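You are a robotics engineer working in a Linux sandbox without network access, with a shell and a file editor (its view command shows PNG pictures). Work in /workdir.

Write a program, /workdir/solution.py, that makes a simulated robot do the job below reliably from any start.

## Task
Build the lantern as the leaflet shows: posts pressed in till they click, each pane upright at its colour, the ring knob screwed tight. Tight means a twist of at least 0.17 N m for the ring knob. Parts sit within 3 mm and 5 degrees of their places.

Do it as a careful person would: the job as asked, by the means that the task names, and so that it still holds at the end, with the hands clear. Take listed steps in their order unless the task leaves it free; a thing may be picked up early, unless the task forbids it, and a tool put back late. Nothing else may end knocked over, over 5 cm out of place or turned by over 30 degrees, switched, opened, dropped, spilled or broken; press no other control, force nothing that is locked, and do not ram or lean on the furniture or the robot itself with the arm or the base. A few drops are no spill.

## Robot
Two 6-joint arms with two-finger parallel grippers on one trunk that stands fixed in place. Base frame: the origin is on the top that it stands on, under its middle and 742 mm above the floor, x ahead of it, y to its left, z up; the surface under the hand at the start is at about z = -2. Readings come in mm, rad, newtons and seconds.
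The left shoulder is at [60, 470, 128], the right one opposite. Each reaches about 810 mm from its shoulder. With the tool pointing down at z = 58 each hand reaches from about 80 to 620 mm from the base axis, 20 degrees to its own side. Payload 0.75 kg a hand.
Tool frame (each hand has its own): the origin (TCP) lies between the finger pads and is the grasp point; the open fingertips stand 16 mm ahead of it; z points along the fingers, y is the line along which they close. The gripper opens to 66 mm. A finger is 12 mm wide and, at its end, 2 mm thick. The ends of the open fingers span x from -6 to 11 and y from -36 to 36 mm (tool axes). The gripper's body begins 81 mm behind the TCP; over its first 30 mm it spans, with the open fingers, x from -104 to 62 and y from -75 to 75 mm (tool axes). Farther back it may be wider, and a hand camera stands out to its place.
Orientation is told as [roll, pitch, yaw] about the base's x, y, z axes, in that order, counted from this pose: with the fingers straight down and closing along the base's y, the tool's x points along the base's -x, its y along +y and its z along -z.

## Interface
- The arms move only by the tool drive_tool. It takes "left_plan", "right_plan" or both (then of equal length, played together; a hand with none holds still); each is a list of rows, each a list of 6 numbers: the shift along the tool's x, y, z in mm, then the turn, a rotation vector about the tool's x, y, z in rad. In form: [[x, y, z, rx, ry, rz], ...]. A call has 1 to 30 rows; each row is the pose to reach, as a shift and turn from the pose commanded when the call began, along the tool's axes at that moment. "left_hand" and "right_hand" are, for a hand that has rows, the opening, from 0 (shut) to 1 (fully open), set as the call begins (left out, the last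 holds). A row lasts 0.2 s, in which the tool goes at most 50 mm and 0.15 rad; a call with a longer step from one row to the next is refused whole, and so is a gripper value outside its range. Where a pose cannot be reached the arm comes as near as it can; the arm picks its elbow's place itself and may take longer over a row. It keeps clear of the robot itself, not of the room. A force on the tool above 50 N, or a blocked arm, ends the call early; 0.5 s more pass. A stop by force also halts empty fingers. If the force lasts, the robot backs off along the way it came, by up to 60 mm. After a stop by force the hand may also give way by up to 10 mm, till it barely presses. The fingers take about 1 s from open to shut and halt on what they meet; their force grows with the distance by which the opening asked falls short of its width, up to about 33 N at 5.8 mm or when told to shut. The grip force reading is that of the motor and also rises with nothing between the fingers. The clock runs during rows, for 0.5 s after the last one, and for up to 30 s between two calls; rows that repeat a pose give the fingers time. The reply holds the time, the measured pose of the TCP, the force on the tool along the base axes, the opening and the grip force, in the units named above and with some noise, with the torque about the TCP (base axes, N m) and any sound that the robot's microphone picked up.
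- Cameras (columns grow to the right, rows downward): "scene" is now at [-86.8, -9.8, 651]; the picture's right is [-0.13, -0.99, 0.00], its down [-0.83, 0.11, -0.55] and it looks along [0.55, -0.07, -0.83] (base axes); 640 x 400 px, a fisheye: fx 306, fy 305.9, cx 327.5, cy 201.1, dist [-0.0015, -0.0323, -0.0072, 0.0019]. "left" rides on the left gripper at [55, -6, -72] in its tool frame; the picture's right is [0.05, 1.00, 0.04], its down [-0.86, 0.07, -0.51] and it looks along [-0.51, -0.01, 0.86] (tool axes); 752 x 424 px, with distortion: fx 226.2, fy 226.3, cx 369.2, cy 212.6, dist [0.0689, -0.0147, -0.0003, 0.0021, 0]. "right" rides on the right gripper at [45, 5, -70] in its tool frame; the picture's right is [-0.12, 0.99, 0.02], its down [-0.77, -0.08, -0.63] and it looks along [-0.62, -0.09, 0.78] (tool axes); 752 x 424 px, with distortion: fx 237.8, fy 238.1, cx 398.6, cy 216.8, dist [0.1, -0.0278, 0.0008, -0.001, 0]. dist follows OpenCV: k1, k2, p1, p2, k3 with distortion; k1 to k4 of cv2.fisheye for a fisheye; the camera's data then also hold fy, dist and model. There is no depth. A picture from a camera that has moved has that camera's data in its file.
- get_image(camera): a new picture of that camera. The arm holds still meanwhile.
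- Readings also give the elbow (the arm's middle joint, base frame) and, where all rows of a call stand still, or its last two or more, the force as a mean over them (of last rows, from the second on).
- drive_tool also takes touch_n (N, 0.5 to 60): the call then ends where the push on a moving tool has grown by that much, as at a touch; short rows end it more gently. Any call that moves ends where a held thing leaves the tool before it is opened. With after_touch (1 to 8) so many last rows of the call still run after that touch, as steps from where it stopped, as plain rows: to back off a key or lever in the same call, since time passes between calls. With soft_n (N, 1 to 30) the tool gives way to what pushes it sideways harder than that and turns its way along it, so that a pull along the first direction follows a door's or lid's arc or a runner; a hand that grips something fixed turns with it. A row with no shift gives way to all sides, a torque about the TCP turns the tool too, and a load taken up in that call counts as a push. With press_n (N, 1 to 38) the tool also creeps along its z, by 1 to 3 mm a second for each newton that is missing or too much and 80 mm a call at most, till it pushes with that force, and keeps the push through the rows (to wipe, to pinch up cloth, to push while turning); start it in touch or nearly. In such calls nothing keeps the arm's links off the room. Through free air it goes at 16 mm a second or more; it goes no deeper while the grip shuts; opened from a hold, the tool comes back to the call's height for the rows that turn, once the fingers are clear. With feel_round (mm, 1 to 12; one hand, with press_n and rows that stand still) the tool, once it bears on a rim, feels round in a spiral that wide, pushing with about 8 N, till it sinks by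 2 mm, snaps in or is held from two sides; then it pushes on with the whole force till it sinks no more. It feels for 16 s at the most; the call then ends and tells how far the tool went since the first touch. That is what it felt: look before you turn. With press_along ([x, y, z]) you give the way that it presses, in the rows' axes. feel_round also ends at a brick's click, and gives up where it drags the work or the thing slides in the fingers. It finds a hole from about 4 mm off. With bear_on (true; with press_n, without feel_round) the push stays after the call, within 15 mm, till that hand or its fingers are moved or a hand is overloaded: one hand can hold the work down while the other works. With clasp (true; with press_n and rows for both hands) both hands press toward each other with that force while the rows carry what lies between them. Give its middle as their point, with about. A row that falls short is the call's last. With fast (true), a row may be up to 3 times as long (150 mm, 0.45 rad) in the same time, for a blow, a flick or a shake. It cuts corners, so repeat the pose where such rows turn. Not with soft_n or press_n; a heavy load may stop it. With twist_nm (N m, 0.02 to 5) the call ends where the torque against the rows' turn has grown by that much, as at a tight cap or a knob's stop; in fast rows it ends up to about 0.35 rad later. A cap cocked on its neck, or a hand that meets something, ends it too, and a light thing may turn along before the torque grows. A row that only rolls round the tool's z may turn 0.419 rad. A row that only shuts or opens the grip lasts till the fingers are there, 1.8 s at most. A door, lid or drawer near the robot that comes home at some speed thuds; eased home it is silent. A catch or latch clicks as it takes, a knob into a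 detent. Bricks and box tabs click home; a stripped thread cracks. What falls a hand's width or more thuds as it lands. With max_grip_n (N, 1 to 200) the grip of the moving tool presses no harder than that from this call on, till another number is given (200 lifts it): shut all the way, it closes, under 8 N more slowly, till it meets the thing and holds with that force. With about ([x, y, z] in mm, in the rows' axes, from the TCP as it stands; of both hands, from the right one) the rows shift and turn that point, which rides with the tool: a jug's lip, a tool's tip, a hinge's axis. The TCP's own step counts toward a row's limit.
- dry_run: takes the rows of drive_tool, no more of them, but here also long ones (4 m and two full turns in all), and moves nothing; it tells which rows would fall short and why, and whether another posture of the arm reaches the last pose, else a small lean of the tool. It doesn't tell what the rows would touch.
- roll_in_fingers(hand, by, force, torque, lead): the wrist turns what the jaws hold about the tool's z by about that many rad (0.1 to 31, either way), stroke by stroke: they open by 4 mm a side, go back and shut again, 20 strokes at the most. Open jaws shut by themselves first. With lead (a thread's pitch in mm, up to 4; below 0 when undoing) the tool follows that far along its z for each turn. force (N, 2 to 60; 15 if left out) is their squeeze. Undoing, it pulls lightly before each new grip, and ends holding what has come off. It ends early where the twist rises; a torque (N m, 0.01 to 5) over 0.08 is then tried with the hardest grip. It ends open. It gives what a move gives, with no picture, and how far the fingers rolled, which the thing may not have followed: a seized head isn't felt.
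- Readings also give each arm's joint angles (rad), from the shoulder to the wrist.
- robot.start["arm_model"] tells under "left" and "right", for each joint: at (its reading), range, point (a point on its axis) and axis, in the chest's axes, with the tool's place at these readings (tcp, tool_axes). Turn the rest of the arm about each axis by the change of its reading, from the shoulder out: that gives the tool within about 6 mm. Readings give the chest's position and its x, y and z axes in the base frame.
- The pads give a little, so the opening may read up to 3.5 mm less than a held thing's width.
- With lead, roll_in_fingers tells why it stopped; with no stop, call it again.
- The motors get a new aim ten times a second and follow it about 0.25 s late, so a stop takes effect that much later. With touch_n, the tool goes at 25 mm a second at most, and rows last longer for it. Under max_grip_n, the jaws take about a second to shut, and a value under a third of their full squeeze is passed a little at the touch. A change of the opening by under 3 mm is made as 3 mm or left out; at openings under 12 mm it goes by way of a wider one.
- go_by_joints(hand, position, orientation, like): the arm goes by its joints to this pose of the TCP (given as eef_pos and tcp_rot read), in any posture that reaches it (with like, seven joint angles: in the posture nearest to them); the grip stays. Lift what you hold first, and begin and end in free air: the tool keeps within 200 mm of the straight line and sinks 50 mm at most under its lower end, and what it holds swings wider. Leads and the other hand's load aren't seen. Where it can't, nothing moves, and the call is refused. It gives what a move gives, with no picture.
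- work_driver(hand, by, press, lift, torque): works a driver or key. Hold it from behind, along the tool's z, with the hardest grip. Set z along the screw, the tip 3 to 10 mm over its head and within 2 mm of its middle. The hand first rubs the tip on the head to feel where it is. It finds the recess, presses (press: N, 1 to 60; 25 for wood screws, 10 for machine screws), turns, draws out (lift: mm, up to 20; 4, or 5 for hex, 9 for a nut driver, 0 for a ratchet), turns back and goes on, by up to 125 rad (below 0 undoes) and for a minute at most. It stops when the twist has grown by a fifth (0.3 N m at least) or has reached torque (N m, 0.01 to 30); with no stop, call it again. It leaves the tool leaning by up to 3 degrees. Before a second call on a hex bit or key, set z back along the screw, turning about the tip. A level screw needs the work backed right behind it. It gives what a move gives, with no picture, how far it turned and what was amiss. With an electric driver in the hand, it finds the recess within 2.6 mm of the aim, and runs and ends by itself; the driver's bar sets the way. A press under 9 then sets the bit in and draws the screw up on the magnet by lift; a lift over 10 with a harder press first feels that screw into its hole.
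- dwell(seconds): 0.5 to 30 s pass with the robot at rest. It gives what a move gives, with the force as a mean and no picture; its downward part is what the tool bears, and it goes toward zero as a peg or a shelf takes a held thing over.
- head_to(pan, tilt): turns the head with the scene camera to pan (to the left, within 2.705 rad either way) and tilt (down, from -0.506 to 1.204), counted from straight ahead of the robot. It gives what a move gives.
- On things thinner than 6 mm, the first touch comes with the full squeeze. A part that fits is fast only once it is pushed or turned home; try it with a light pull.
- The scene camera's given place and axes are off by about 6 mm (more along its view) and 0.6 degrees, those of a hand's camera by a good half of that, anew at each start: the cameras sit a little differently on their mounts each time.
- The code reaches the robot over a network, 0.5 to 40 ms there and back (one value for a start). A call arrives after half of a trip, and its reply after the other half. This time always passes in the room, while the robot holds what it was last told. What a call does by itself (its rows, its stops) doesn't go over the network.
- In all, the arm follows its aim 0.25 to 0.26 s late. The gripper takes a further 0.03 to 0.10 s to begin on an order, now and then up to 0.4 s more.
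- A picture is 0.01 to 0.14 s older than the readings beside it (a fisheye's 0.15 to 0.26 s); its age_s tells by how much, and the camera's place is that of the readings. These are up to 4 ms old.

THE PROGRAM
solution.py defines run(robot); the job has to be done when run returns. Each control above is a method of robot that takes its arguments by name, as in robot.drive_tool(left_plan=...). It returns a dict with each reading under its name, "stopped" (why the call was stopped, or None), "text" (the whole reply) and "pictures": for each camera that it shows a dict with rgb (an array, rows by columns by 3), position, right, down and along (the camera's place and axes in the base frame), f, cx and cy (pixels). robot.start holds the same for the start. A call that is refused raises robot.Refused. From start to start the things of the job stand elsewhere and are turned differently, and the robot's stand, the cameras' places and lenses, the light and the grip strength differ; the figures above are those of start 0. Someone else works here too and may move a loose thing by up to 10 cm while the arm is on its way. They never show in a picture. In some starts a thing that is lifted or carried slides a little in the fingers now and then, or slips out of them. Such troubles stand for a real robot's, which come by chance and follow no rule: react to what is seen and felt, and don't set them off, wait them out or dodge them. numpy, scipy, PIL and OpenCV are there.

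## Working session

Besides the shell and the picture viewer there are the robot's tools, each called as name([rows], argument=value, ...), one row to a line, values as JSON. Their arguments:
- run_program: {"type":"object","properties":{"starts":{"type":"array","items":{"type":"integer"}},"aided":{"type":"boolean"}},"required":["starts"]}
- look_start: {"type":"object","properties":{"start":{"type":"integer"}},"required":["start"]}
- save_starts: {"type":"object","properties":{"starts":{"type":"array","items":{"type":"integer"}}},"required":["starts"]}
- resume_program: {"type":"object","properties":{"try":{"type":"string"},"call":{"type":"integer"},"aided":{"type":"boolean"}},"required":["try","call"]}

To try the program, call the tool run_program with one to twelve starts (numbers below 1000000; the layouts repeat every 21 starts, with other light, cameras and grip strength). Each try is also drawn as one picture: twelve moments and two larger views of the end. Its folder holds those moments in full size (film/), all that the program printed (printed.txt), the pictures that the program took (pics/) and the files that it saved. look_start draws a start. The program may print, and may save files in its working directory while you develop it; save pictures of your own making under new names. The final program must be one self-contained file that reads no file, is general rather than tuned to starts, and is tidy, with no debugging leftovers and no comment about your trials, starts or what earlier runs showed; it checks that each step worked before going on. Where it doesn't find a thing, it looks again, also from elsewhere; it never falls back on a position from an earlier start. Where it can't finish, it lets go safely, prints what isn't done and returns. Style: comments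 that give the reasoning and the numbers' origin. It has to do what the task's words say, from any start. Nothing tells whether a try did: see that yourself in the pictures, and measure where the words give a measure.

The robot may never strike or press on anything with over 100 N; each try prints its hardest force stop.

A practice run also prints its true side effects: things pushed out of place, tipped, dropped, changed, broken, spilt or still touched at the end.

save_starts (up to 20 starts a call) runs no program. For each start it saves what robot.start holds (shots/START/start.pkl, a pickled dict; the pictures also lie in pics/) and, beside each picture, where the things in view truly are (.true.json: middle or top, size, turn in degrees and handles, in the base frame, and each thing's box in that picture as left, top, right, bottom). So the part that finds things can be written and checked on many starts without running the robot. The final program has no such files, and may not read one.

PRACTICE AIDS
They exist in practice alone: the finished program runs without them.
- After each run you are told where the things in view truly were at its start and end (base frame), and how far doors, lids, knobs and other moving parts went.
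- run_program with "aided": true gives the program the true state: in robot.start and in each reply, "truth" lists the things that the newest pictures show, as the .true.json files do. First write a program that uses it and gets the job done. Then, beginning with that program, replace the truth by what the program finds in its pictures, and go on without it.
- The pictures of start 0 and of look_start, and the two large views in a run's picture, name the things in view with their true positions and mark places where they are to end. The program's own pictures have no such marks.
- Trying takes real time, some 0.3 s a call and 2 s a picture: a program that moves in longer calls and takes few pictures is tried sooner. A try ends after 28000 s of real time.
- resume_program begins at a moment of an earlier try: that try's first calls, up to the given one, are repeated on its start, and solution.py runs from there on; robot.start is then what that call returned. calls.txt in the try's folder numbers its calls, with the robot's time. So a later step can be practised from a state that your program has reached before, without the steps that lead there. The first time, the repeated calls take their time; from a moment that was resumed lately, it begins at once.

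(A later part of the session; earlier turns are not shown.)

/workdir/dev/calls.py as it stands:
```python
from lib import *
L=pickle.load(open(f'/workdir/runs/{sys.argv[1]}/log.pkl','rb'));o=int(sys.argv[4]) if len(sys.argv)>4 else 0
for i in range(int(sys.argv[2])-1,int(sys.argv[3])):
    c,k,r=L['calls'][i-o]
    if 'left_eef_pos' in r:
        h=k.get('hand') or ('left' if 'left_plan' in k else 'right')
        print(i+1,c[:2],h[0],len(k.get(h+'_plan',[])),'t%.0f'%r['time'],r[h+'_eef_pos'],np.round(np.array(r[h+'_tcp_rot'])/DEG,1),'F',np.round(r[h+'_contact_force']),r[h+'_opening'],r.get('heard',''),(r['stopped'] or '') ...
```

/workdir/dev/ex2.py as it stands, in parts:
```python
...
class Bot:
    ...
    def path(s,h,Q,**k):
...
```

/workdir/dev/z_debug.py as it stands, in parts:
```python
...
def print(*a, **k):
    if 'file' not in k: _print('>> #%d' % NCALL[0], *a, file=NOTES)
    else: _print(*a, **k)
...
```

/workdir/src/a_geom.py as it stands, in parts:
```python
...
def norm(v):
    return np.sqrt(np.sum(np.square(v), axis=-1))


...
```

```bash
cd /workdir/dev; python calls.py 032_start132 413 437; python calls.py 032_start129 332 350; python show.py 032_start132 417 421 422 429 430 438
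```

```text
413 dr r 2 t813 [283.2, -299.7, 141.0] [ -6.6   3.3 179.4] F [6. 3. 2.] 3.2  
414 dr r 12 t816 [282.3, -299.9, 181.2] [ -6.5   3.2 179.4] F [-0.  0. -6.] 3.2  
416 dr r 30 t823 [282.7, -286.8, 406.9] [-16.7 -20.6  38.1] F [-3. -3. -8.] 3.0  
417 dr r 15 t827 [88.2, -117.2, 330.5] [  0.5   5.8 -33.4] F [-1. -8. -9.] 3.0  
419 dr r 5 t829 [88.3, -114.9, 320.4] [  1.8   6.  -33.3] F [ 1. 11.  6.] 3.0  
420 dr l 25 t835 [180.3, -2.0, 230.6] [-83.4  -0.1 -60.8] F [-3.  5.  2.] 65.9  
423 go r 0 t837 [89.0, -120.1, 318.2] [  3.4   7.1 -32.7] F [-1.  8. 12.] 3.0  
424 go r 0 t838 [93.8, -121.6, 315.8] [  3.3   6.5 -33.3] F [ 0.  1. 15.] 3.2  
425 go r 0 t839 [95.8, -121.9, 314.1] [  3.3   6.1 -33.4] F [ 0. -3. 12.] 3.2  
426 go r 0 t839 [96.6, -120.1, 314.2] [  2.7   5.7 -33.1] F [ 2. -9.  6.] 3.2  
427 go r 0 t840 [96.3, -120.8, 314.0] [  2.9   5.8 -33.3] F [ 3.  4. 16.] 3.2  
428 go r 0 t841 [96.2, -120.9, 314.0] [  2.9   5.9 -33.3] F [ 3. -1. 17.] 3.2  
431 go r 0 t843 [94.5, -119.8, 313.9] [  3.7   1.3 -33.1] F [ 1. -8.  9.] 3.2  
432 go r 0 t844 [96.0, -120.8, 312.8] [  3.5   0.8 -33.7] F [ 4.  1. 23.] 3.2  
433 go r 0 t844 [96.4, -121.3, 312.4] [  3.3   0.8 -33.7] F [ 4. -3. 19.] 3.2  
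434 go r 0 t845 [96.2, -121.7, 312.1] [  3.    0.8 -33.7] F [  3. -11.  10.] 3.2  
435 go r 0 t846 [96.1, -120.2, 312.3] [  2.9   0.3 -33.6] F [  3. -10.  10.] 3.2  
436 go r 0 t846 [94.6, -123.2, 312.0] [  3.1   0.7 -34.2] F [ 5.  4. 14.] 3.2  
332 dr r 2 t628 [440.5, -236.1, 138.9] [   1.2   14.4 -170.4] F [-6. -4. -0.] 3.4  
333 dr r 12 t631 [440.2, -236.8, 174.7] [   1.4   13.9 -170.6] F [ 2.  0. -7.] 3.4  
335 dr r 30 t639 [194.0, -80.0, 333.9] [  -0.2   16.  -162.8] F [-0. -2. -1.] 3.4  
336 dr r 1 t640 [194.0, -79.9, 333.0] [   0.    15.9 -162.8] F [-0. -3. -4.] 3.4  
338 dr r 5 t642 [197.2, -79.0, 323.8] [   0.1   16.3 -162.6] F [ 3. 12.  6.] 3.4  
339 dr l 25 t648 [243.5, 1.1, 156.4] [-74.3  -8.5 -54.6] F [-2.  2.  3.] 65.8  
342 go r 0 t650 [196.1, -82.1, 319.7] [  -0.5   16.1 -163.4] F [ 3.  9. 11.] 3.4  
343 go r 0 t651 [195.6, -82.4, 319.5] [  -0.7   16.1 -163.4] F [ 2.  3. 12.] 3.4  
344 go r 0 t652 [193.4, -82.0, 318.6] [  -0.6   15.9 -163.2] F [ 2.  5. 18.] 3.4  
345 go r 0 t652 [190.7, -83.2, 317.4] [  -0.4   15.2 -163. ] F [ 0.  1. 17.] 3.4  
346 go r 0 t653 [190.4, -83.2, 317.2] [  -0.3   15.1 -163. ] F [ -4. -10.  10.] 3.4  
347 go r 0 t654 [190.1, -82.6, 316.9] [  -0.2   15.2 -163. ] F [-4. -4. 14.] 3.4  
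350 go r 0 t656 [194.6, -81.2, 319.0] [  -0.9   11.8 -163.4] F [-3. -8.  8.] 3.4  
```

View /workdir/v/a.png

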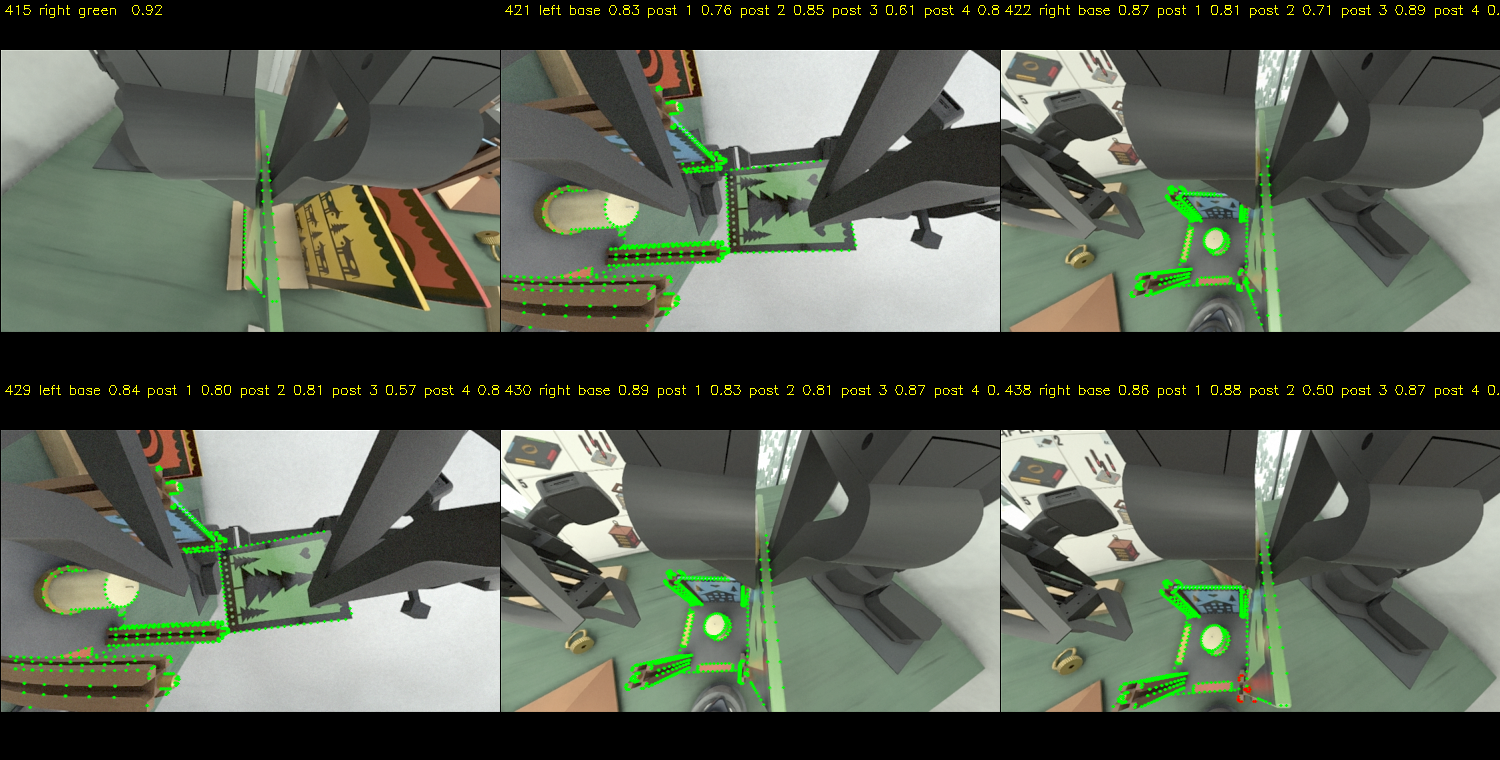

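```bash
cd /workdir/dev; cat > t54.py <<'E'
import re,glob,numpy as np,os
np.set_printoptions(suppress=True,precision=1,linewidth=200)
S={}
for d in sorted(glob.glob('/workdir/runs/0[23]*_*')):
    if not os.path.exists(d+'/notes.txt') or int(d.split('/')[-1][:3])<23: continue
    cur=None
    for l in open(d+'/notes.txt'):
        m=re.search(r'gripped (\w+ pane|post|candle|top frame|roof|ring knob)',l)
        if m: cur=dict(k=m.group(1).split()[-1],ih=None,lu=[],d=d[-12:]);S.setdefault(cur['k'],[]).append(cur)
        if cur is None: continue
        m=re.search(r'#\d+ in hand \[(.*?)\]',l)
        if m and cur['ih'] is None: cur['ih']=np.array(m.group(1).split(),float)
        m=re.search(r'#(\d+) line up \[(.*?)\]',l)
        if m: cur['lu'].append(np.array(m.group(2).split(),float).reshape(-1,3));cur.setdefault('n',m.group(1))
for k,v in S.items():
    v=[c for c in v if c['lu'] and c['ih'] is not None]
    lat=np.array([np.linalg.norm(c['lu'][0][:,:2],axis=1).max() for c in v]);z=np.array([c['lu'][0][:,2].min() for c in v])
    print(k,len(v),'lateral',np.percentile(lat,[50,90,97,100]),'z',np.percentile(z,[0,3,10,50,100]),'looks',np.percentile([len(c['lu']) for c in v],[50,90,97,100]))
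    if k=='pane':
        for c,l in zip(v,lat):
            if l>5.5: print('  ',c['d'],c['n'],c['ih'][[0,2,4]],' | '.join(str(u[0]) for u in c['lu'][:3]),len(c['lu']))
E
python t54.py; grep -n '^PIN\|PIN,\|PIN =\|PANE_HALF' ../src/c_shapes.py | head; sed -n 20,89p ../src/b_arm.py
```

```text
knob 72 lateral [0.8 1.6 2.1 2.4] z [ 5.7  6.7  7.5  9.2 13. ] looks [2.  2.  2.9 5. ]
post 333 lateral [1.3 2.3 3.2 5.4] z [ 3.8  5.6  7.1  9.4 18.4] looks [ 2.  4.  6. 22.]
candle 83 lateral [1.  1.7 2.2 5.7] z [ 4.6  5.6  6.7  9.  24.9] looks [ 2.  2.  3. 40.]
pane 314 lateral [ 2.   4.8  7.1 26.2] z [ 3.5  5.7  6.8  9.2 21.5] looks [ 2.  4.  6. 15.]
   /023_start56 429 [ 0.6  0.3 -1.1] [-12.4  -1.5   4.1] | [-0.6  0.4 -1.1] 2
   /024_start67 483 [-0.1  1.4 -1.5] [-5.4 -1.5  9.2] | [-0.7 -0.3  0.9] | [ 0.1 -0.3 -1.6] 3
   /024_start74 551 [-0.1 -0.  -0.6] [-6.  -2.1  4.5] | [ 0.1 -0.6  0.2] 2
   /025_start69 424 [-0.4 -0.8  0.2] [-6.3 -0.1 13.3] | [-0.4  0.7 -0.5] 2
   /025_start77 449 [-7.7 -1.3 -0.6] [ 8.8  1.4 10.2] | [-0.4  0.9  0.1] | [-1.1  0.1 -1. ] 4
   /026_start87 506 [ 0.  -0.7 -2.1] [-5.6 -0.4 10.1] | [-0.4 -0.2 -0.1] 2
   /026_start88 358 [-0.6  0.4 -0.7] [ 6.6 -0.4 11.8] | [0.9 0.4 0.9] | [ 0.5  0.3 -0.8] 3
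   /026_start88 458 [ 0.8 26.2 -4.6] [-9.8 -0.8  9.4] | [ 1.1 -0.3  0.1] | [0.1 0.2 0.1] 3
   /026_start95 441 [-0.3  0.3 -0.1] [ 5.4 -1.1 14.5] | [ 0.2 -0.  -0.3] 2
   027_start101 336 [ 1.  -0.2 -1.4] [-10.3   0.3   3.5] | [ 0.4  0.1 -0.3] 2
   027_start111 518 [-0.5  0.5  0.7] [6.2 2.7 9.9] | [ 0.6 -0.2 -0.2] | [-0.1 -0.6 -0.1] 3
   /027_start99 308 [ 0.1 -0.6  4.7] [-25.5   3.5   7.3] | [-0.5 -1.7  9.9] | [ 0.8 -1.2 -0.2] 4
   031_start108 335 [-0.7 -0.8 -1.1] [-9.   1.4 10.6] | [-0.5  0.1 -0.2] 2
   031_start110 343 [ 1.7  0.5 -2.4] [-5.6 -0.8  6.4] | [-0.2 -0.3  0.3] 2
   031_start112 459 [-0.4  2.  -2.4] [-5.7  0.1  7.7] | [-1.   0.5  1. ] | [-0.5  0.7 -0.5] 3
   031_start113 448 [-1.1  0.7 -0.6] [-3.4 -4.8 10.8] | [-0.6 -0.1 -1. ] 2
   031_start116 800 [ 0.1 -0.1 -0.8] [-7.   0.1  5.9] | [ 1.4 -1.9  0.3] | [ 0.5 -0.7 -0. ] 4
   032_start124 522 [-6.3 -0.  -2.5] [-6.7  0.5 10.6] | [-9.8 -0.5 -1.8] | [-10.9  -1.2  -2.1] 4
   032_start126 373 [-0.1 -0.1 -0.3] [ 6.3  0.1 14.2] | [-0.6  0.1 -0.4] 2
   032_start127 465 [-1.2  1.9  0.7] [-7.2 -0.8 14.1] | [-0.7  0.2 -0.2] 2
   032_start129 341 [-3.1  2.2 -1.3] [ 9.   1.7 13.2] | [ 7.  -0.8  9.5] | [ 7.5 -0.5  9.6] 7
   032_start132 422 [-4.4 -0.3 -2.4] [-9.2 -0.5  9.8] | [-9.2  0.5 -0.2] | [-10.5  -1.3  -2.2] 8
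   032_start136 464 [-0.5  0.7 -2.9] [-8.4 -1.7 11.2] | [ 0.9 -0.1 -0.5] | [0.1 0.3 0.5] 3
roof 74 lateral [1.1 2.1 2.7 3.9] z [-1.3  4.8  5.5  7.6 12.4] looks [2. 3. 4. 7.]
frame 75 lateral [1.3 3.5 5.3 6.2] z [-1.8  0.2  2.8  6.7 13.9] looks [ 3.   5.6  7.  10. ]
95:TENON, POST_HEIGHT, PIN, PIN_RADIUS = 14.0, 150.0, 10.0, 3.4
96:PANE_HALF, PANE_HEIGHT = 54.4, 148.0
138:    shape.solid(disc(pin, top, 8), disc(pin, top + PIN - chamfer, 8), disc(pin - chamfer, top + PIN, 8))
145:    shape.block(PANE_HALF, half, 0, PANE_HEIGHT, 2, 18, 18)
146:    shape.solid(box(PANE_HALF, half, 0, PANE_HEIGHT))
    q, side = np.moveaxis(np.asarray(q, float), -1, 0), SIDE[hand]
    steps = [SHOULDER[hand] @ turn(z=side * q[0]), turn(y=q[1]),
             from_six(vector(ELBOW_OFFSET, 0, LINK, 0, q[2], 0)), standing(0, 0, LINK, side * q[3]),
             turn(y=q[4]), turn(z=side * q[5]), shift(z=HAND_LENGTH)]
    return list(itertools.accumulate(steps, np.matmul))


def forward(hand, q):
    return links(hand, q)[-1]


def inverse(hand, T):
    """Joint angles for the tool pose T, elbow up. Out of reach they fail in_range."""
    side = SIDE[hand]
    x, y, z = np.moveaxis(apply(T, [0, 0, -HAND_LENGTH]) - place_of(SHOULDER[hand]), -1, 0)
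    upper, kink = np.hypot(ELBOW_OFFSET, LINK), np.arctan2(ELBOW_OFFSET, LINK)
    bend = np.arccos(np.clip((x * x + y * y + z * z - upper ** 2 - LINK ** 2) / (2 * upper * LINK), -1, 1))
    lean = np.arctan2(np.hypot(x, y), z) - np.arctan2(LINK * np.sin(bend), upper + LINK * np.cos(bend))
    waist = np.arctan2(y, x)
    W = inv(turn(z=waist) @ turn(y=lean + bend)) @ T
    return vector(side * waist, lean - kink, bend + kink, side * np.arctan2(W[..., 1, 2], W[..., 0, 2]),
                  tilt_of(W), side * np.arctan2(W[..., 2, 1], -W[..., 2, 0]))


def leeway(q):
    """How far the tightest joint is from the end of its range."""
    return np.minimum(q - LOWEST, HIGHEST - q).min(axis=-1)


def in_range(q):
    return leeway(q) > 0


def aimed(yaw=0.0, pitch=0.0, roll=0.0):
    """A tool orientation: fingers down, swung up by pitch toward the heading yaw, then rolled."""
    return turn(z=yaw) @ turn(y=-np.asarray(pitch)) @ FINGERS_DOWN @ turn(z=roll)


def beads(first, last, count):
    """A row of balls, each as x, y, z and radius."""
    return np.linspace(first, last, count)


def hand_balls(opening, lens):
    """Balls that fill the gripper, in the tool's frame; lens is where its camera sits."""
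    finger = np.vstack([beads((5.5, 1.5, 14, 2.5), (11, 10.5, -22, 8), 7),
                        beads((0, 1.5, 14, 2.5), (-9, 10.5, -22, 8), 7),
                        beads((11, 15, -34, 11), (11, 16, -60, 14), 3),
                        beads((-12, 15, -34, 11), (-18, 16, -60, 14), 3)]) + [0, opening / 2, 0, 0]
    return np.vstack([finger, finger * [1, -1, 1, 1],
                      beads((8, -56, -90, 21), (8, 56, -90, 21), 5),
                      beads((-18, -56, -90, 21), (-18, 56, -90, 21), 5),
                      beads((-5, -54, -112, 30), (-5, 54, -112, 30), 4),
                      beads((0, 0, -122, 32), (-40, 0, -122, 31), 2),
                      beads((-85, -8, -129, 37), (-85, 8, -129, 37), 2),
                      beads((32, 0, -88, 10), (lens[0] + 5, lens[1], lens[2] - 10, 15), 2)])


LINK_BALLS = {1: beads((0, 0, 60, 44), (0, 0, 300, 32), 6),
              2: beads((0, 0, 0, 46), (0, 0, 300, 35), 8),
              4: beads((0, 0, 35, 36), (-15, 0, 55, 36), 2)}
POLE_BALLS = beads((0, 0, 60, 26), (-140, 0, 620, 34), 15)  # the pole that carries the head


def carried(T, balls):
    """Balls carried out of the frame T."""
    middles = apply(T, balls[:, :3])
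    return np.concatenate([middles, np.broadcast_to(balls[:, 3:], middles.shape[:-1] + (1,))], axis=-1)
```

```bash
cd /workdir/dev; python calls.py 032_start128 291 298; ls ../runs/032_start128/film; cat ../src/f_find.py | head -100
```

```text
291 dr r 2 t529 [403.4, -297.2, 134.1] [  3.6   3.5 163.6] F [-6. -3. -0.] 3.1  
292 dr r 12 t532 [402.9, -297.2, 172.3] [  3.8   3.4 163.2] F [ 1.  1. -6.] 3.1  
294 dr r 17 t536 [358.2, -276.3, 278.0] [ -0.4   7.2 143.9] F [1. 0. 0.] 0.0  stopped in row 6 (right hand): the held 
296 dr r 26 t542 [306.1, -471.1, 379.8] [ -3.3 -17.7   0.1] F [6. 1. 6.] 0.0  
297 go r 0 t543 [305.8, -471.2, 379.4] [ -3.3 -17.6   0. ] F [-3.  0. -5.] 0.0  
00_0s.png
01_30s.png
02_76s.png
03_113s.png
04_146s.png
05_173s.png
06_218s.png
07_274s.png
08_349s.png
09_425s.png
10_514s.png
11_543s.png
# ----------------------------------------------------------------------------
# Finding a thing anywhere on the table, by its colours and then its edges
# ----------------------------------------------------------------------------

# Each material's redness, yellowness and brightness as logarithms of ratios, less the table's.
# Taken against the table they hardly change with the light or the camera.
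TINTS = {"table": (0, 0, 0), "slate": (0.15, -0.09, -0.08), "wood": (0.44, 0.32, 0.03),
         "shaded wood": (0.46, 0.44, -0.6), "pine": (0.34, 0.3, 0.22), "copper": (0.51, 0.4, 0.1),
         "brass": (0.31, 0.58, 0.12), "wax": (0.22, 0.22, 0.68), "paper": (0.2, -0.01, 0.5),
         "red": (0.92, 0.5, 0.13), "green": (-0.12, 0.21, 0.32), "blue": (-0.14, -0.42, 0.45),
         "yellow": (0.34, 0.79, 0.42)}
TABLE_AREA = (-260, 660), (-760, 600)  # all that the arms can reach


def log_colours(rgb):
    red, green, blue = np.moveaxis(np.log(rgb + 12), -1, 0)
    return vector(red - green, (red + green) / 2 - blue, (red + green + blue) / 3)


def share_colours(patches):
    """Deals the four colours out to four patches of pixels; None if that is not clear.

    Only the differences between the patches count, in which a camera's colour cast cancels.
    """
    if min(map(len, patches)) < 10:
        return None
    seen = np.array([log_colours(patch)[:, :2].mean(axis=0) for patch in patches])
    first, second = np.triu_indices(4, 1)

    def least_contrast(colours):
        expected = np.array([TINTS[colour][:2] for colour in colours])
        return np.sum((seen[first] - seen[second]) * unit(expected[first] - expected[second]), axis=1).min()

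    best = max(itertools.permutations(COLOURS), key=least_contrast)
    return best if least_contrast(best) > 0.15 else None  # a quarter of what parts the two most alike


def tints(world, picture):
    """The picture's colours in the terms of TINTS."""
    image = log_colours(cv2.GaussianBlur(picture.rgb, (0, 0), 0.7))
    ground = vector(*combinations(np.arange(-50, 500, 15), np.arange(-500, 500, 15)), world.table)
    in_camera = apply(inv(world.camera(picture)), ground)
    seen = picture.shows(in_camera) & ~world.hidden(picture, ground)
    values = sample(image, picture.project(in_camera[seen])[None])[0] if seen.any() else image.reshape(-1, 3)
    return image - np.median(values[values[:, 0] <= np.percentile(values[:, 0], 75)], axis=0)


def likeness(values, material):
    """From 0 to 1, how like the material the colours are. Strong colours vary more than pale ones."""
    tint = np.array(TINTS[material])
    width = np.array([0.07, 0.09, 0.4]) + np.array([0.09, 0.12, 0]) * norm(tint[:2])
    return np.exp(-0.5 * np.sum(((values - tint) / width) ** 2, axis=-1)).astype(np.float32)


def table_end(world, picture):
    """The frame of the leaflet, which stands square to the table, slid right as far as the table's colour goes."""
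    reach = apply(inv(world.leaflet.seat), STAND_SHAPE.corners)[:, 0].max() + np.arange(0, 300, 5)
    ground = apply(world.pose(world.leaflet), vector(*combinations(reach, np.arange(-450, 150, 15)), 0))
    in_camera = apply(inv(world.camera(picture)), ground)
    like = likeness(sample(tints(world, picture), picture.project(in_camera)[None])[0] * [1, 1, 0.5], "table")
    votes = np.where(picture.shows(in_camera) & ~world.hidden(picture, ground), like - 0.3, 0.02)
    return world.leaflet.seat @ shift(reach[np.argmax(np.cumsum(votes.reshape(len(reach), -1).sum(axis=1)))])


def merged(parts, eyes):
    """One shape to search for, out of (shape, pose) pairs, less what they hide from any of the eyes."""
    def in_sight(points):
        hidden = [shape.hides(apply(inv(T), points), apply(inv(T), eye), -0.5) for shape, T in parts for eye in eyes]
        return ~np.reshape(hidden, (-1, len(points))).any(axis=0)

    whole = Shape()
    for shape, T in parts:
        points, ways = apply(T, shape.points), shape.ways @ T[:3, :3].T
        for radius in set(abs(shape.radii)):
            chosen = (shape.radii == radius) & in_sight(points)
            whole.edge(points[chosen], ways[chosen], radius)
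        for material, points in shape.spots.items():
            points = apply(T, points)[in_sight(apply(T, points))]
            if len(points) and (material != "table" or shape is parts[0][0]):
                whole.spot(material, points)
    return whole


def unexplained(world, picture):
    """A mask that is zero where known things show."""
    mask = np.ones(picture.rgb.shape[:2], np.float32)
    for thing in world.known():
        corners = apply(inv(world.camera(picture)) @ world.pose(thing), thing.shape.corners * world.scale)
        if thing.scaled and np.all(corners[:, 2] > 10):
            cv2.fillConvexPoly(mask, cv2.convexHull(picture.project(corners).round().astype(np.int32)), 0)
    return mask


def likely_seats(world, picture, shape, scale, period):
    """Where on the table the shape may stand: (colour score, edge score, pose), the likeliest first.

    It looks the same after a turn by the period. With no period, its y axis points away from the robot.
    """
    image, mask = tints(world, picture), unexplained(world, picture)
    maps = {material: likeness(image, material) * mask for material in shape.spots}
```

```bash
cd /workdir/dev; sed -n 100,146p ../src/f_find.py; cat ../src/j_scout.py; python - <<'E'
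import cv2,glob,numpy as np
a=cv2.imread('/workdir/runs/032_start128/film/11_543s.png');f=sorted(glob.glob('/workdir/runs/032_start128/pics/*.png'))[-2:];print(a.shape,f)
ims=[a]+[cv2.imread(x) for x in f];cv2.imwrite('/workdir/v/a.png',np.hstack([cv2.resize(i,(int(i.shape[1]*380/i.shape[0]),380)) for i in ims]))
E
```

```text
    maps = {material: likeness(image, material) * mask for material in shape.spots}
    to_camera = inv(world.camera(picture)) @ shift(z=world.table)
    chosen = RANDOM.permutation(len(shape.points))[:200]

    def colour_score(seats, blur):
        T = to_camera @ standing(seats[:, 0], seats[:, 1], 0, seats[:, 2])
        means = [sample(cv2.GaussianBlur(maps[material], (0, 0), blur),
                        picture.project(apply(T, points * scale))).mean(axis=1)
                 for material, points in shape.spots.items()]
        return np.exp(np.mean(np.log(np.array(means) + 0.01), axis=0))  # all its colours have to be there

    def edge_score(seats, blur):
        T = to_camera @ standing(seats[:, 0], seats[:, 1], 0, seats[:, 2])
        points = shape.outline(place_of(inv(T[0])) / scale)[chosen] * scale
        pixels = picture.project(apply(T, points))
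        along = unit(picture.project(apply(T, points + shape.ways[chosen])) - pixels)
        return -np.mean(np.sum(sample(picture.grain(blur), pixels) * doubled(along), axis=2), axis=1)

    extent = norm(shape.points[:, :2]).max()
    step = 12 if extent > 60 else 7
    ground = vector(*combinations(np.arange(*TABLE_AREA[0], step), np.arange(*TABLE_AREA[1], step)), 0)
    ground = ground[picture.shows(apply(to_camera, ground))]
    if not len(ground):
        return []
    blur = float(np.clip(0.3 * step * picture.focal[0] / np.median(norm(apply(to_camera, ground))), 1, 6))
    if period is None:
        period, ground[:, 2] = 1.6, np.arctan2(-ground[:, 0], ground[:, 1]) - 0.8
    layers = [ground + [0, 0, yaw] for yaw in np.arange(0, period, 2 * step / extent)]
    seats, scores = np.vstack(layers), np.concatenate([colour_score(layer, blur) for layer in layers])
    seats, scores = seats[np.argsort(-scores)[:8000]], np.sort(scores)[::-1][:8000]
    scores *= np.concatenate([edge_score(seats[i:i + 1000], 3) for i in range(0, len(seats), 1000)])
    found = []
    for _ in range(16):
        seat = seats[np.argmax(scores)]
        near = norm(seats[:, :2] - seat[:2]) < 1.8 * step
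        near &= abs(wrap(seats[:, 2] - seat[2], period)) < 3 * step / extent
        scores[near] = -1
        for share, blur in ((1, 2.5), (0.7, 2), (0.5, 1.5), (0.3, 1.5), (0.2, 1), (0.1, 1)):
            jitter = RANDOM.normal(size=(60, 3)) * share * step * np.array([0.6, 0.6, 1 / extent])
            tries = np.vstack([seat, seat + jitter])
            colour, edge = colour_score(tries, 0.6 * blur), edge_score(tries, blur)
            best = np.argmax(colour * edge)
            seat = tries[best]
        found.append((colour[best], edge[best], standing(seat[0], seat[1], 0, seat[2])))
    return sorted(found, key=lambda entry: -entry[0] * entry[1])


# ----------------------------------------------------------------------------
# Keeping track of the kit
# ----------------------------------------------------------------------------

PARKED = np.array([0, -0.42, 1.5, 0, 1.8, 0])  # drawn in, with the fingertips 60 mm above the leaflet's top


class Scout(Body):
    def __init__(self, robot):
        super().__init__(robot)
        world = self.world
        self.base = self.part("base", BASE)
        self.posts = [self.part(f"post {n + 1}", POST, self.base) for n in range(4)]
        self.panes = [self.part("pane", PANE, self.base) for _ in range(4)]
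        self.candle = self.part("candle", CANDLE, self.base, shift(z=BASE_TOP))
        self.frame = self.part("top frame", FRAME, self.base, shift(z=BASE_TOP + POST_HEIGHT))
        self.roof = self.part("roof", ROOF, self.frame, shift(z=FRAME_HEIGHT - ROOF_PLUG))
        self.knob = self.part("ring knob", KNOB, self.roof, shift(z=ROOF_TOP))
        self.post_holder = world.add("post holder", holder_shape(100, 40, 24))
        self.pane_holder = world.add("pane holder", holder_shape(88, 60, 30))
        for holder, parts, slots in ((self.post_holder, self.posts, POST_SLOTS),
                                     (self.pane_holder, self.panes, PANE_SLOTS)):
            for part, slot in zip(parts, slots):
                part.parent, part.seat = holder, slot
        self.pan = None

    def part(self, name, kind, bed=None, home=None):
        thing = self.world.add(name, kind.shape)
        thing.kind, thing.bed, thing.home = kind, bed, home
        return thing

    def family(self, thing):
        """The thing and all that stands in it or on it."""
        children = [other for other in self.world.things if other.parent is thing]
        return [thing] + [member for child in children for member in self.family(child)]

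    def parked(self, hand):
        return norm(PARKED - self.world.posture(hand)) < 0.2

    def park(self, hand):
        """Takes the arm up and back, out of the other's way and of the head's view."""
        if not self.parked(hand):
            self.travel(hand, PARKED)

    def wake(self):
        """Learns from the fingers how the cameras sit, then draws both arms in and up, before anything is known."""
        world = self.world
        for hand in SIDE:
            self.see_fingers(self.pictures[hand])
        for hand in SIDE:
            start = world.posture(hand)
            lifted = inverse(hand, shift(z=40) @ world.tool(hand))
            drawn_in = np.r_[start[0], PARKED[1:]]
            space = Space(world, hand)
            way = np.vstack([space.between(start, lifted, 30), space.between(lifted, drawn_in, 30)])
            self.follow(hand, forward(hand, way))
            self.regain_aim(hand)
        for hand in SIDE:
            self.park(hand)
            self.see_fingers(self.snap(hand))

    def see_fingers(self, picture):
        world = self.world
        world.fingers.shape = fingers_shape(world.openings[picture.camera])
        world.put(world.fingers, picture.camera, np.eye(4), np.zeros(6))
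        world.see(picture, world.fingers, 0.7)

    def overview(self, pan):
        if pan != self.pan:
            self.call("head_to", pan=pan, tilt=0.98)
            self.call("dwell", seconds=0.6)  # the fisheye's pictures are a quarter of a second old
            self.world.loosen(SCENE, doubt(0.7, 0.7, 0.1, 0.1))
            self.pan = pan
        return self.snap("scene")

    def spot(self, picture, thing, elsewhere=False):
        """Whether a search of the picture finds the thing on the table; if told to, only away from where it was."""
        world, family, heading = self.world, self.family(thing), yaw_of(thing.seat)
        to_thing, before, guesses = inv(world.pose(thing)), world.beliefs(), []
        members = [(member.shape, sized(to_thing @ world.pose(member), 1 / world.scale)) for member in family[1:]]
        # A lantern in the making hides much of itself, and after a push it shows much the same side as before.
        eyes = []
        if thing is self.base and members:
            eyes = apply(to_thing, place_of(world.camera(picture)) + disc(150, 0, 4))
        for member in family:
            member.known = False
        for lie in thing.kind.lies if thing.kind else [np.eye(4)]:
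            period = 2 * np.pi / (1 if tilt_of(lie) > 0.1 else len(thing.kind.spins) if thing.kind else 2)
            shape = merged([(thing.shape, lie)] + members, eyes)
            for colour, edge, seat in likely_seats(world, picture, shape, world.scale, period)[:2]:
                # A holder that has been pushed aside still has its slots the same way round.
                seat = seat @ turn(z=period * np.round((heading - yaw_of(seat)) / period))
                if colour > 0.2 and not (elsewhere and norm(place_of(to_thing @ seat @ lie)[:2]) < 20):
                    guesses.append((colour * edge, seat, lie))
        # To the head, the knob is a few pixels across, and the panes' holder is seen through the panes.
        least = {self.knob: 0.38, self.pane_holder: 0.5}.get(thing, 0.6) if picture.fisheye else 0.6
        for _, seat, lie in sorted(guesses, key=lambda guess: -guess[0]):
            world.put(thing, None, seat, doubt(6, 0.15, 0.15, 5), lie)
            for member in family[1:]:
                member.known = True
                world.loosen(member.states, doubt(1, 0.3, 1.2, 3) * (thing is not self.base))
            if world.see(picture, thing, least):
                note('spotted', thing.name, place_of(world.pose(thing)), '%.2f' % world.last[0])
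                return True
        world.take_back(before)  # till it is found, the arms keep clear of where it was
        return False

    def find(self, things, doubted=()):
        """Searches for things with the head, turned several ways, and then with the hands' cameras.

        The head is not believed if it finds a doubted thing in its old place.
        """
        for hand in SIDE:
            self.park(hand)
        for pan in (0.0, -0.8, 0.8):
            picture = self.overview(pan)
            things = [thing for thing in things if not self.spot(picture, thing, thing in doubted)]
            if not self.world.leaflet.known:
                self.spot_leaflet(picture)
            if not things:
                return
        for reach, heading, hand in itertools.product((240, 380), (0, 40, 80, 110), SIDE):
            waist = SHOULDER[hand] @ turn(z=SIDE[hand] * heading * DEG)
            goal = inverse(hand, waist @ shift(reach, 0, 210) @ aimed())
            if not self.world.held(hand) and Space(self.world, hand).clearance(goal[None])[0] > 30:
                self.travel(hand, goal)
                picture = self.snap(hand)
                things = [thing for thing in things if not self.spot(picture, thing)]
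                if not things:
                    return
        raise Trouble("cannot find the " + ", ".join(thing.name for thing in things))

    def glance(self, doubted=()):
        """Checks with the head that all is still where it was, and searches for what is not."""
        world = self.world
        for hand in SIDE:
            self.park(hand)
        picture, lost = self.overview(0.0), list(doubted)
        for thing in world.things:
            if thing.scaled and thing.parent is None and thing not in lost:
                with world.supposing():
                    world.loosen(thing.states, doubt(2.5, 0.5, 0.3, 2))
                    if not thing.known or world.see(picture, thing, 0.28) == 0:
                        lost.append(thing)
        if lost:
            print("looking for the", ", ".join(thing.name for thing in lost))
            self.find(lost, doubted)

    def spot_leaflet(self, picture):
        """The leaflet only has to be kept clear of, so the search alone places it well enough."""
        world = self.world
        guesses = [guess for size in (0.94, 0.98, 1.02, 1.06)
                   for guess in likely_seats(world, picture, world.leaflet.shape, size, None)]
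        world.put(world.leaflet, None, max(guesses, key=lambda guess: guess[0] * guess[1])[2], np.zeros(6))
        world.table_end = table_end(world, picture)
        note('leaflet', place_of(world.leaflet.seat), yaw_of(world.leaflet.seat) / DEG, place_of(world.table_end))

    def view(self, hand, things, focus, radius, already=0.0, taken=np.zeros((0, 4))):
        """Takes the hand's camera to a good view of the things round the focus, out of the room that is taken.

        Returns that view's sharpness.
        """
        if self.world.openings[hand] < FULL_OPENING - 5 and not self.world.held(hand):
            if Space(self.world, hand, FULL_OPENING).room(self.world.tool(hand)) < 5:
                self.park(hand)
            self.grip(hand, FULL_OPENING)
        space = Space(self.world, hand)
        space.balls = np.vstack([space.balls, taken])
        for goal, gained in viewpoints(space, things, focus, radius, self.pictures[hand], already):
            try:
                self.travel(hand, goal)
                return gained
            except Trouble as trouble:
                print("looking from elsewhere:", trouble)
        raise Trouble(f"the {hand} camera cannot get a view")

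    def survey(self):
        """Finds the kit, and learns each arm's errors by looking at the kit from several postures."""
        world = self.world
        self.wake()
        # The most distinct things come first, as each one found helps with the next.
        landmarks = [self.base, self.frame, self.candle, self.post_holder, self.pane_holder, self.roof]
        self.find(landmarks + [self.knob])
        for hand in SIDE:
            visited = [world.posture(hand)]
            for count in range(7):
                focus = place_of(world.pose(self.base))
                sight = aimed(RANDOM.uniform(-np.pi, np.pi, 600), RANDOM.uniform(0, 1, 600), RANDOM.uniform(-2, 2, 600))
                eyes = pose(np.eye(3), focus) @ sight @ shift(z=-RANDOM.uniform(260, 380, 600))
                tools = eyes @ turn(y=0.3) @ shift(-50, 0, 70)
                goals = np.vstack([inverse(hand, tools[Space(world, hand).room(tools) > 60]), PARKED])
                fresh = norm(goals[:, None] - visited).min(axis=1)
                # Small steps at first, while the pictures' content can be foretold only roughly.
                visited.append(goals[np.argmin(abs(fresh - 0.4 * count - 0.4) + 9 * (fresh < 0.2))])
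                self.travel(hand, visited[-1])
                picture = self.snap(hand)
                for thing in landmarks:
                    if gap(world.camera(picture), world.pose(thing))[0] < 520:
                        world.see(picture, thing, 0.7)
            self.park(hand)

    def name_panes(self):
        """Tells the panes apart by the colour of their top edges, seen from close by."""
        world, patches, gained = self.world, [np.zeros((0, 3))] * 4, 0.0
        focus = place_of(world.on(self.pane_holder, shift(z=PANE_HEIGHT)))
        hand = min(SIDE, key=lambda hand: norm(place_of(SHOULDER[hand]) - focus))
        for attempt in range(5):
            gained = gained + self.view(hand, self.panes, focus, 70, gained)
            for pane in self.panes:
                world.loosen(pane.states, doubt(0.7, 0.1, 1, 0.7))
            picture = self.snap(hand)
            seen = {thing: world.see(picture, thing) for thing in self.family(self.pane_holder)}
            for i, pane in enumerate(self.panes):
                rim = apply(world.pose(pane), vector(np.linspace(-48, 48, 20), 0, PANE_HEIGHT) * world.scale)
                in_camera = apply(inv(world.camera(picture)), rim)
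                shown = picture.shows(in_camera) & ~world.hidden(picture, rim, pane) & bool(seen[pane])
                patches[i] = np.vstack([patches[i], sample(picture.rgb, picture.project(in_camera)[None])[0][shown]])
            colours = share_colours(patches)
            if attempt and colours:
                for pane, colour in zip(self.panes, colours):
                    pane.name, pane.home = colour + " pane", PANE_SEATS[colour]
                return
        raise Trouble("cannot tell the panes' colours")


(400, 640, 3) ['/workdir/runs/032_start128/pics/334_scene.png', '/workdir/runs/032_start128/pics/335_scene.png']
```

View /workdir/v/a.png

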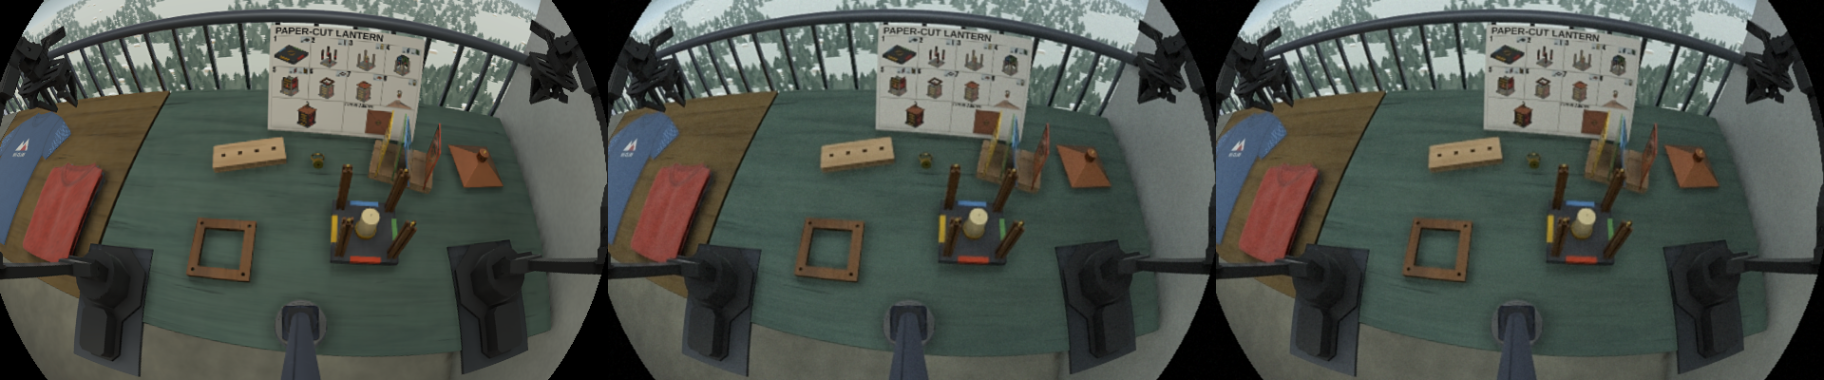

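```bash
cd /workdir/dev; for f in ../runs/0[123]*_*/notes.txt; do grep -H -B40 'drive_tool.*held thing left\|go_by_joints.*held thing left' $f | grep 'gripped\|held thing left' | sed 's/.*runs\///; s/\/notes.txt.//; s/the commanded pose.*//' | cut -c1-90 | grep -v 031_start116; done; sed -n 95,200p ../src/c_shapes.py
```

```text
021_start42  #600 drive_tool heard: thud / stopped in row 7 (right hand): the held thing l
027_start104  #425 gripped yellow pane 2.4 3.6820075392871536 33.0 [2.89 6.95 1.56]
027_start104  #467 gripped top frame 22.2 22.64431290314221 32.7 [-7.94  1.98  1.29]
027_start104  #531 gripped roof 30.4 31.288863273004942 33.5 [ 4.12 -4.53  0.05]
027_start104  #534 drive_tool stopped in row 10 (right hand): the held thing left the tool
027_start90  #65 gripped candle 39.1 40.31342648781894 32.8 [0.81 9.08 3.8 ]
027_start90  #91 gripped base 50.3 50.414536584435574 32.7 [ 1.93 -4.21 -0.77]
027_start90  #92 drive_tool stopped in row 15 (left hand): the held thing left the tool; 
031_start108  #411 gripped yellow pane 3.3 4.116304660421306 33.6 [-1.35 -0.88  1.51]
031_start108  #457 gripped top frame 25.2 25.310469447952677 33.3 [1.51 3.22 4.53]
031_start108  #515 gripped roof 34.2 34.98044196393293 32.4 [-0.21  0.01 -0.39]
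031_start108  #518 drive_tool stopped in row 7 (right hand): the held thing left the tool;
032_start128  #204 gripped post 4 19.0 19.79148307219065 32.9 [ 4.52 -3.7   1.45]
032_start128  #248 gripped candle 38.2 39.56324662094485 33.1 [-0.97 -5.06  1.79]
032_start128  #291 gripped blue pane 3.1 3.9558782789778544 33.0 [-5.34 -2.82 -0.22]
032_start128  #294 drive_tool stopped in row 6 (right hand): the held thing left the tool;
TENON, POST_HEIGHT, PIN, PIN_RADIUS = 14.0, 150.0, 10.0, 3.4
PANE_HALF, PANE_HEIGHT = 54.4, 148.0
FRAME_HEIGHT = 14.0
CANDLE_RADIUS, CANDLE_HEIGHT = 20.0, 70.0
ROOF_PLUG, ROOF_TOP, STUD_TOP = 7.0, 69.3, 80.0
NUT_RADIUS, NUT_HEIGHT, NECK_TOP = 13.7, 13.2, 21.0


def base_shape(half=78.0, strip=35.0, strip_from=66.0, strip_drop=11.7, socket=5.3, bore=21.0):
    shape, top = Shape(), BASE_TOP
    shape.loop(oblong(half, half, top), 16)
    shape.loop(oblong(half, half, 0), 6)
    shape.solid(box(half, half, 0, top))
    for T, colour in zip(turn(z=QUARTERS), COLOURS):
        shape.line(*apply(T, [[half, half, 0], [half, half, top]]), 2)
        shape.line(*apply(T, [[strip_from, -strip, top + 0.3], [strip_from, strip, top + 0.3]]), 8)
        shape.line(*apply(T, [[half + 0.3, -strip, top - strip_drop], [half + 0.3, strip, top - strip_drop]]), 6)
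        for y in (-strip, strip):
            shape.line(*apply(T, [[strip_from, y, top + 0.3], [half, y, top + 0.3]]), 3)
            shape.line(*apply(T, [[half + 0.3, y, top], [half + 0.3, y, top - strip_drop]]), 3)
        shape.loop(apply(T @ shift(POST_PITCH, POST_PITCH), oblong(socket, socket, top)), 3)
        shape.spot(colour, apply(T, vector(72, [-22, 0, 22], top)))
        shape.spot("slate", apply(T, [[48, 0, top], [42, 42, top]]))
    shape.circle(shift(z=top + RING_HEIGHT), RING_RADIUS, 20)
    shape.circle(shift(z=top + RING_HEIGHT), bore, 20)
    shape.solid(disc(RING_RADIUS, top), disc(RING_RADIUS, top + RING_HEIGHT))
    return shape


def post_shape(half=10.0, core=5.0, groove=2.6, mouth=4.3, lead=4.0, chamfer=1.5, pin=PIN_RADIUS):
    shape, top = Shape(), POST_HEIGHT
    for T in turn(z=QUARTERS):
        shape.line(*apply(T, [[half, half, 0], [half, half, top]]), 22)
        shape.line(*apply(T, [[core, core, chamfer - TENON], [core, core, 0]]), 4)
        shape.line(*apply(T, [[core, -core, chamfer - TENON], [core, core, chamfer - TENON]]), 3)
        for side in (-1, 1):
            shape.line(*apply(T, [[half, side * groove, 0], [half, side * groove, top - lead]]), 9)
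            shape.line(*apply(T, [[half, side * groove, 0], [half, side * half, 0]]), 2)
            shape.line(*apply(T, [[half, side * mouth, top], [half, side * half, top]]), 2)
    shape.line([0, 0, top], [0, 0, top + PIN - chamfer], 4, pin)
    shape.circle(shift(z=top + PIN), pin - chamfer, 6)
    shape.solid(box(half, half, 0, top))
    shape.solid(box(core, core, chamfer - TENON, 0), oblong(core - chamfer, core - chamfer, -TENON))
    shape.solid(disc(pin, top, 8), disc(pin, top + PIN - chamfer, 8), disc(pin - chamfer, top + PIN, 8))
    shape.spot("shaded wood", vector(0, 0, np.linspace(20, 135, 4)))
    return shape


def pane_shape(half=2.0):
    shape = Shape()
    shape.block(PANE_HALF, half, 0, PANE_HEIGHT, 2, 18, 18)
    shape.solid(box(PANE_HALF, half, 0, PANE_HEIGHT))
    return shape


def frame_shape(half=75.0, inner=50.4, hole=4.1):
    shape = Shape()
    shape.block(half, half, 0, FRAME_HEIGHT, 12, 12, 2)
    shape.block(inner, inner, 0, FRAME_HEIGHT, 8, 8, 0)
    for T in turn(z=QUARTERS):
        for z in (0, FRAME_HEIGHT):
            shape.circle(T @ shift(POST_PITCH, POST_PITCH, z), hole, 6)
        shape.solid(apply(T @ shift((half + inner) / 2), box((half - inner) / 2, half, 0, FRAME_HEIGHT)))
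        shape.spot("wood", apply(T, vector(63, [-40, -14, 14, 40], FRAME_HEIGHT)))
        shape.spot("table", apply(T, [[25, 25, 0], [96, 0, 0]]))
    return shape


def candle_shape(chamfer=2.3):
    shape = Shape()
    shape.drum(CANDLE_RADIUS, chamfer, CANDLE_HEIGHT - chamfer, 28, 12)
    shape.solid(disc(CANDLE_RADIUS - chamfer, 0), disc(CANDLE_RADIUS - chamfer, CANDLE_HEIGHT))
    shape.spot("wax", np.vstack([disc(13, CANDLE_HEIGHT, 6), disc(10, 25, 3)]))
    return shape


def roof_shape(half=80.0, eaves=3.0, crown=20.0, ridge=45.3, chimney=17.0, stud=2.9, plug=50.0):
    shape = Shape()
    foot, head = oblong(half, half, ROOF_PLUG + eaves), oblong(crown, crown, ridge)
    shape.loop(oblong(half, half, ROOF_PLUG), 14)
    shape.loop(foot, 14)
    shape.loop(head, 3)
    for a, b in zip(foot, head):
        shape.line(a, b, 8)
    shape.solid(oblong(half, half, ROOF_PLUG), foot, head)
    shape.drum(chimney, ridge, ROOF_TOP, 14, 5)
    shape.drum(stud, ROOF_TOP, STUD_TOP, 6, 3)
    shape.block(plug, plug, 0, ROOF_PLUG, 6, 6, 2)
    shape.solid(box(plug, plug, 0, ROOF_PLUG))
    shape.spot("copper", np.vstack([oblong(68, 68, 18), disc(68, 18, 4), disc(40, 38, 8)]))
    shape.spot("table", disc(104, 0, 4))
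    return shape


def knob_shape(neck=7.0, ring_middle=35.2, ring=16.8, wire=2.4):
    shape, ring_pose = Shape(), shift(z=ring_middle) @ turn(x=np.pi / 2)
    shape.drum(NUT_RADIUS, 0, NUT_HEIGHT, 20, 6)
    shape.solid(disc(NUT_RADIUS - 1, NUT_HEIGHT), disc(neck, NECK_TOP))
    shape.circle(shift(z=NECK_TOP), neck, 8)
    shape.circle(ring_pose, ring, 22, wire)
    for T in ring_pose @ turn(z=np.arange(6) * np.pi / 3) @ shift(0.94 * ring):  # six bars within the wire
        shape.solid(apply(T, box(1, ring / 2, -1, 1)))
    shape.spot("brass", np.vstack([disc(7, 7, 5), apply(ring_pose, disc(ring, 0, 6))]))
    shape.spot("table", [[0, 0, ring_middle], [26, 0, 10], [-26, 0, 10]])
    return shape
```

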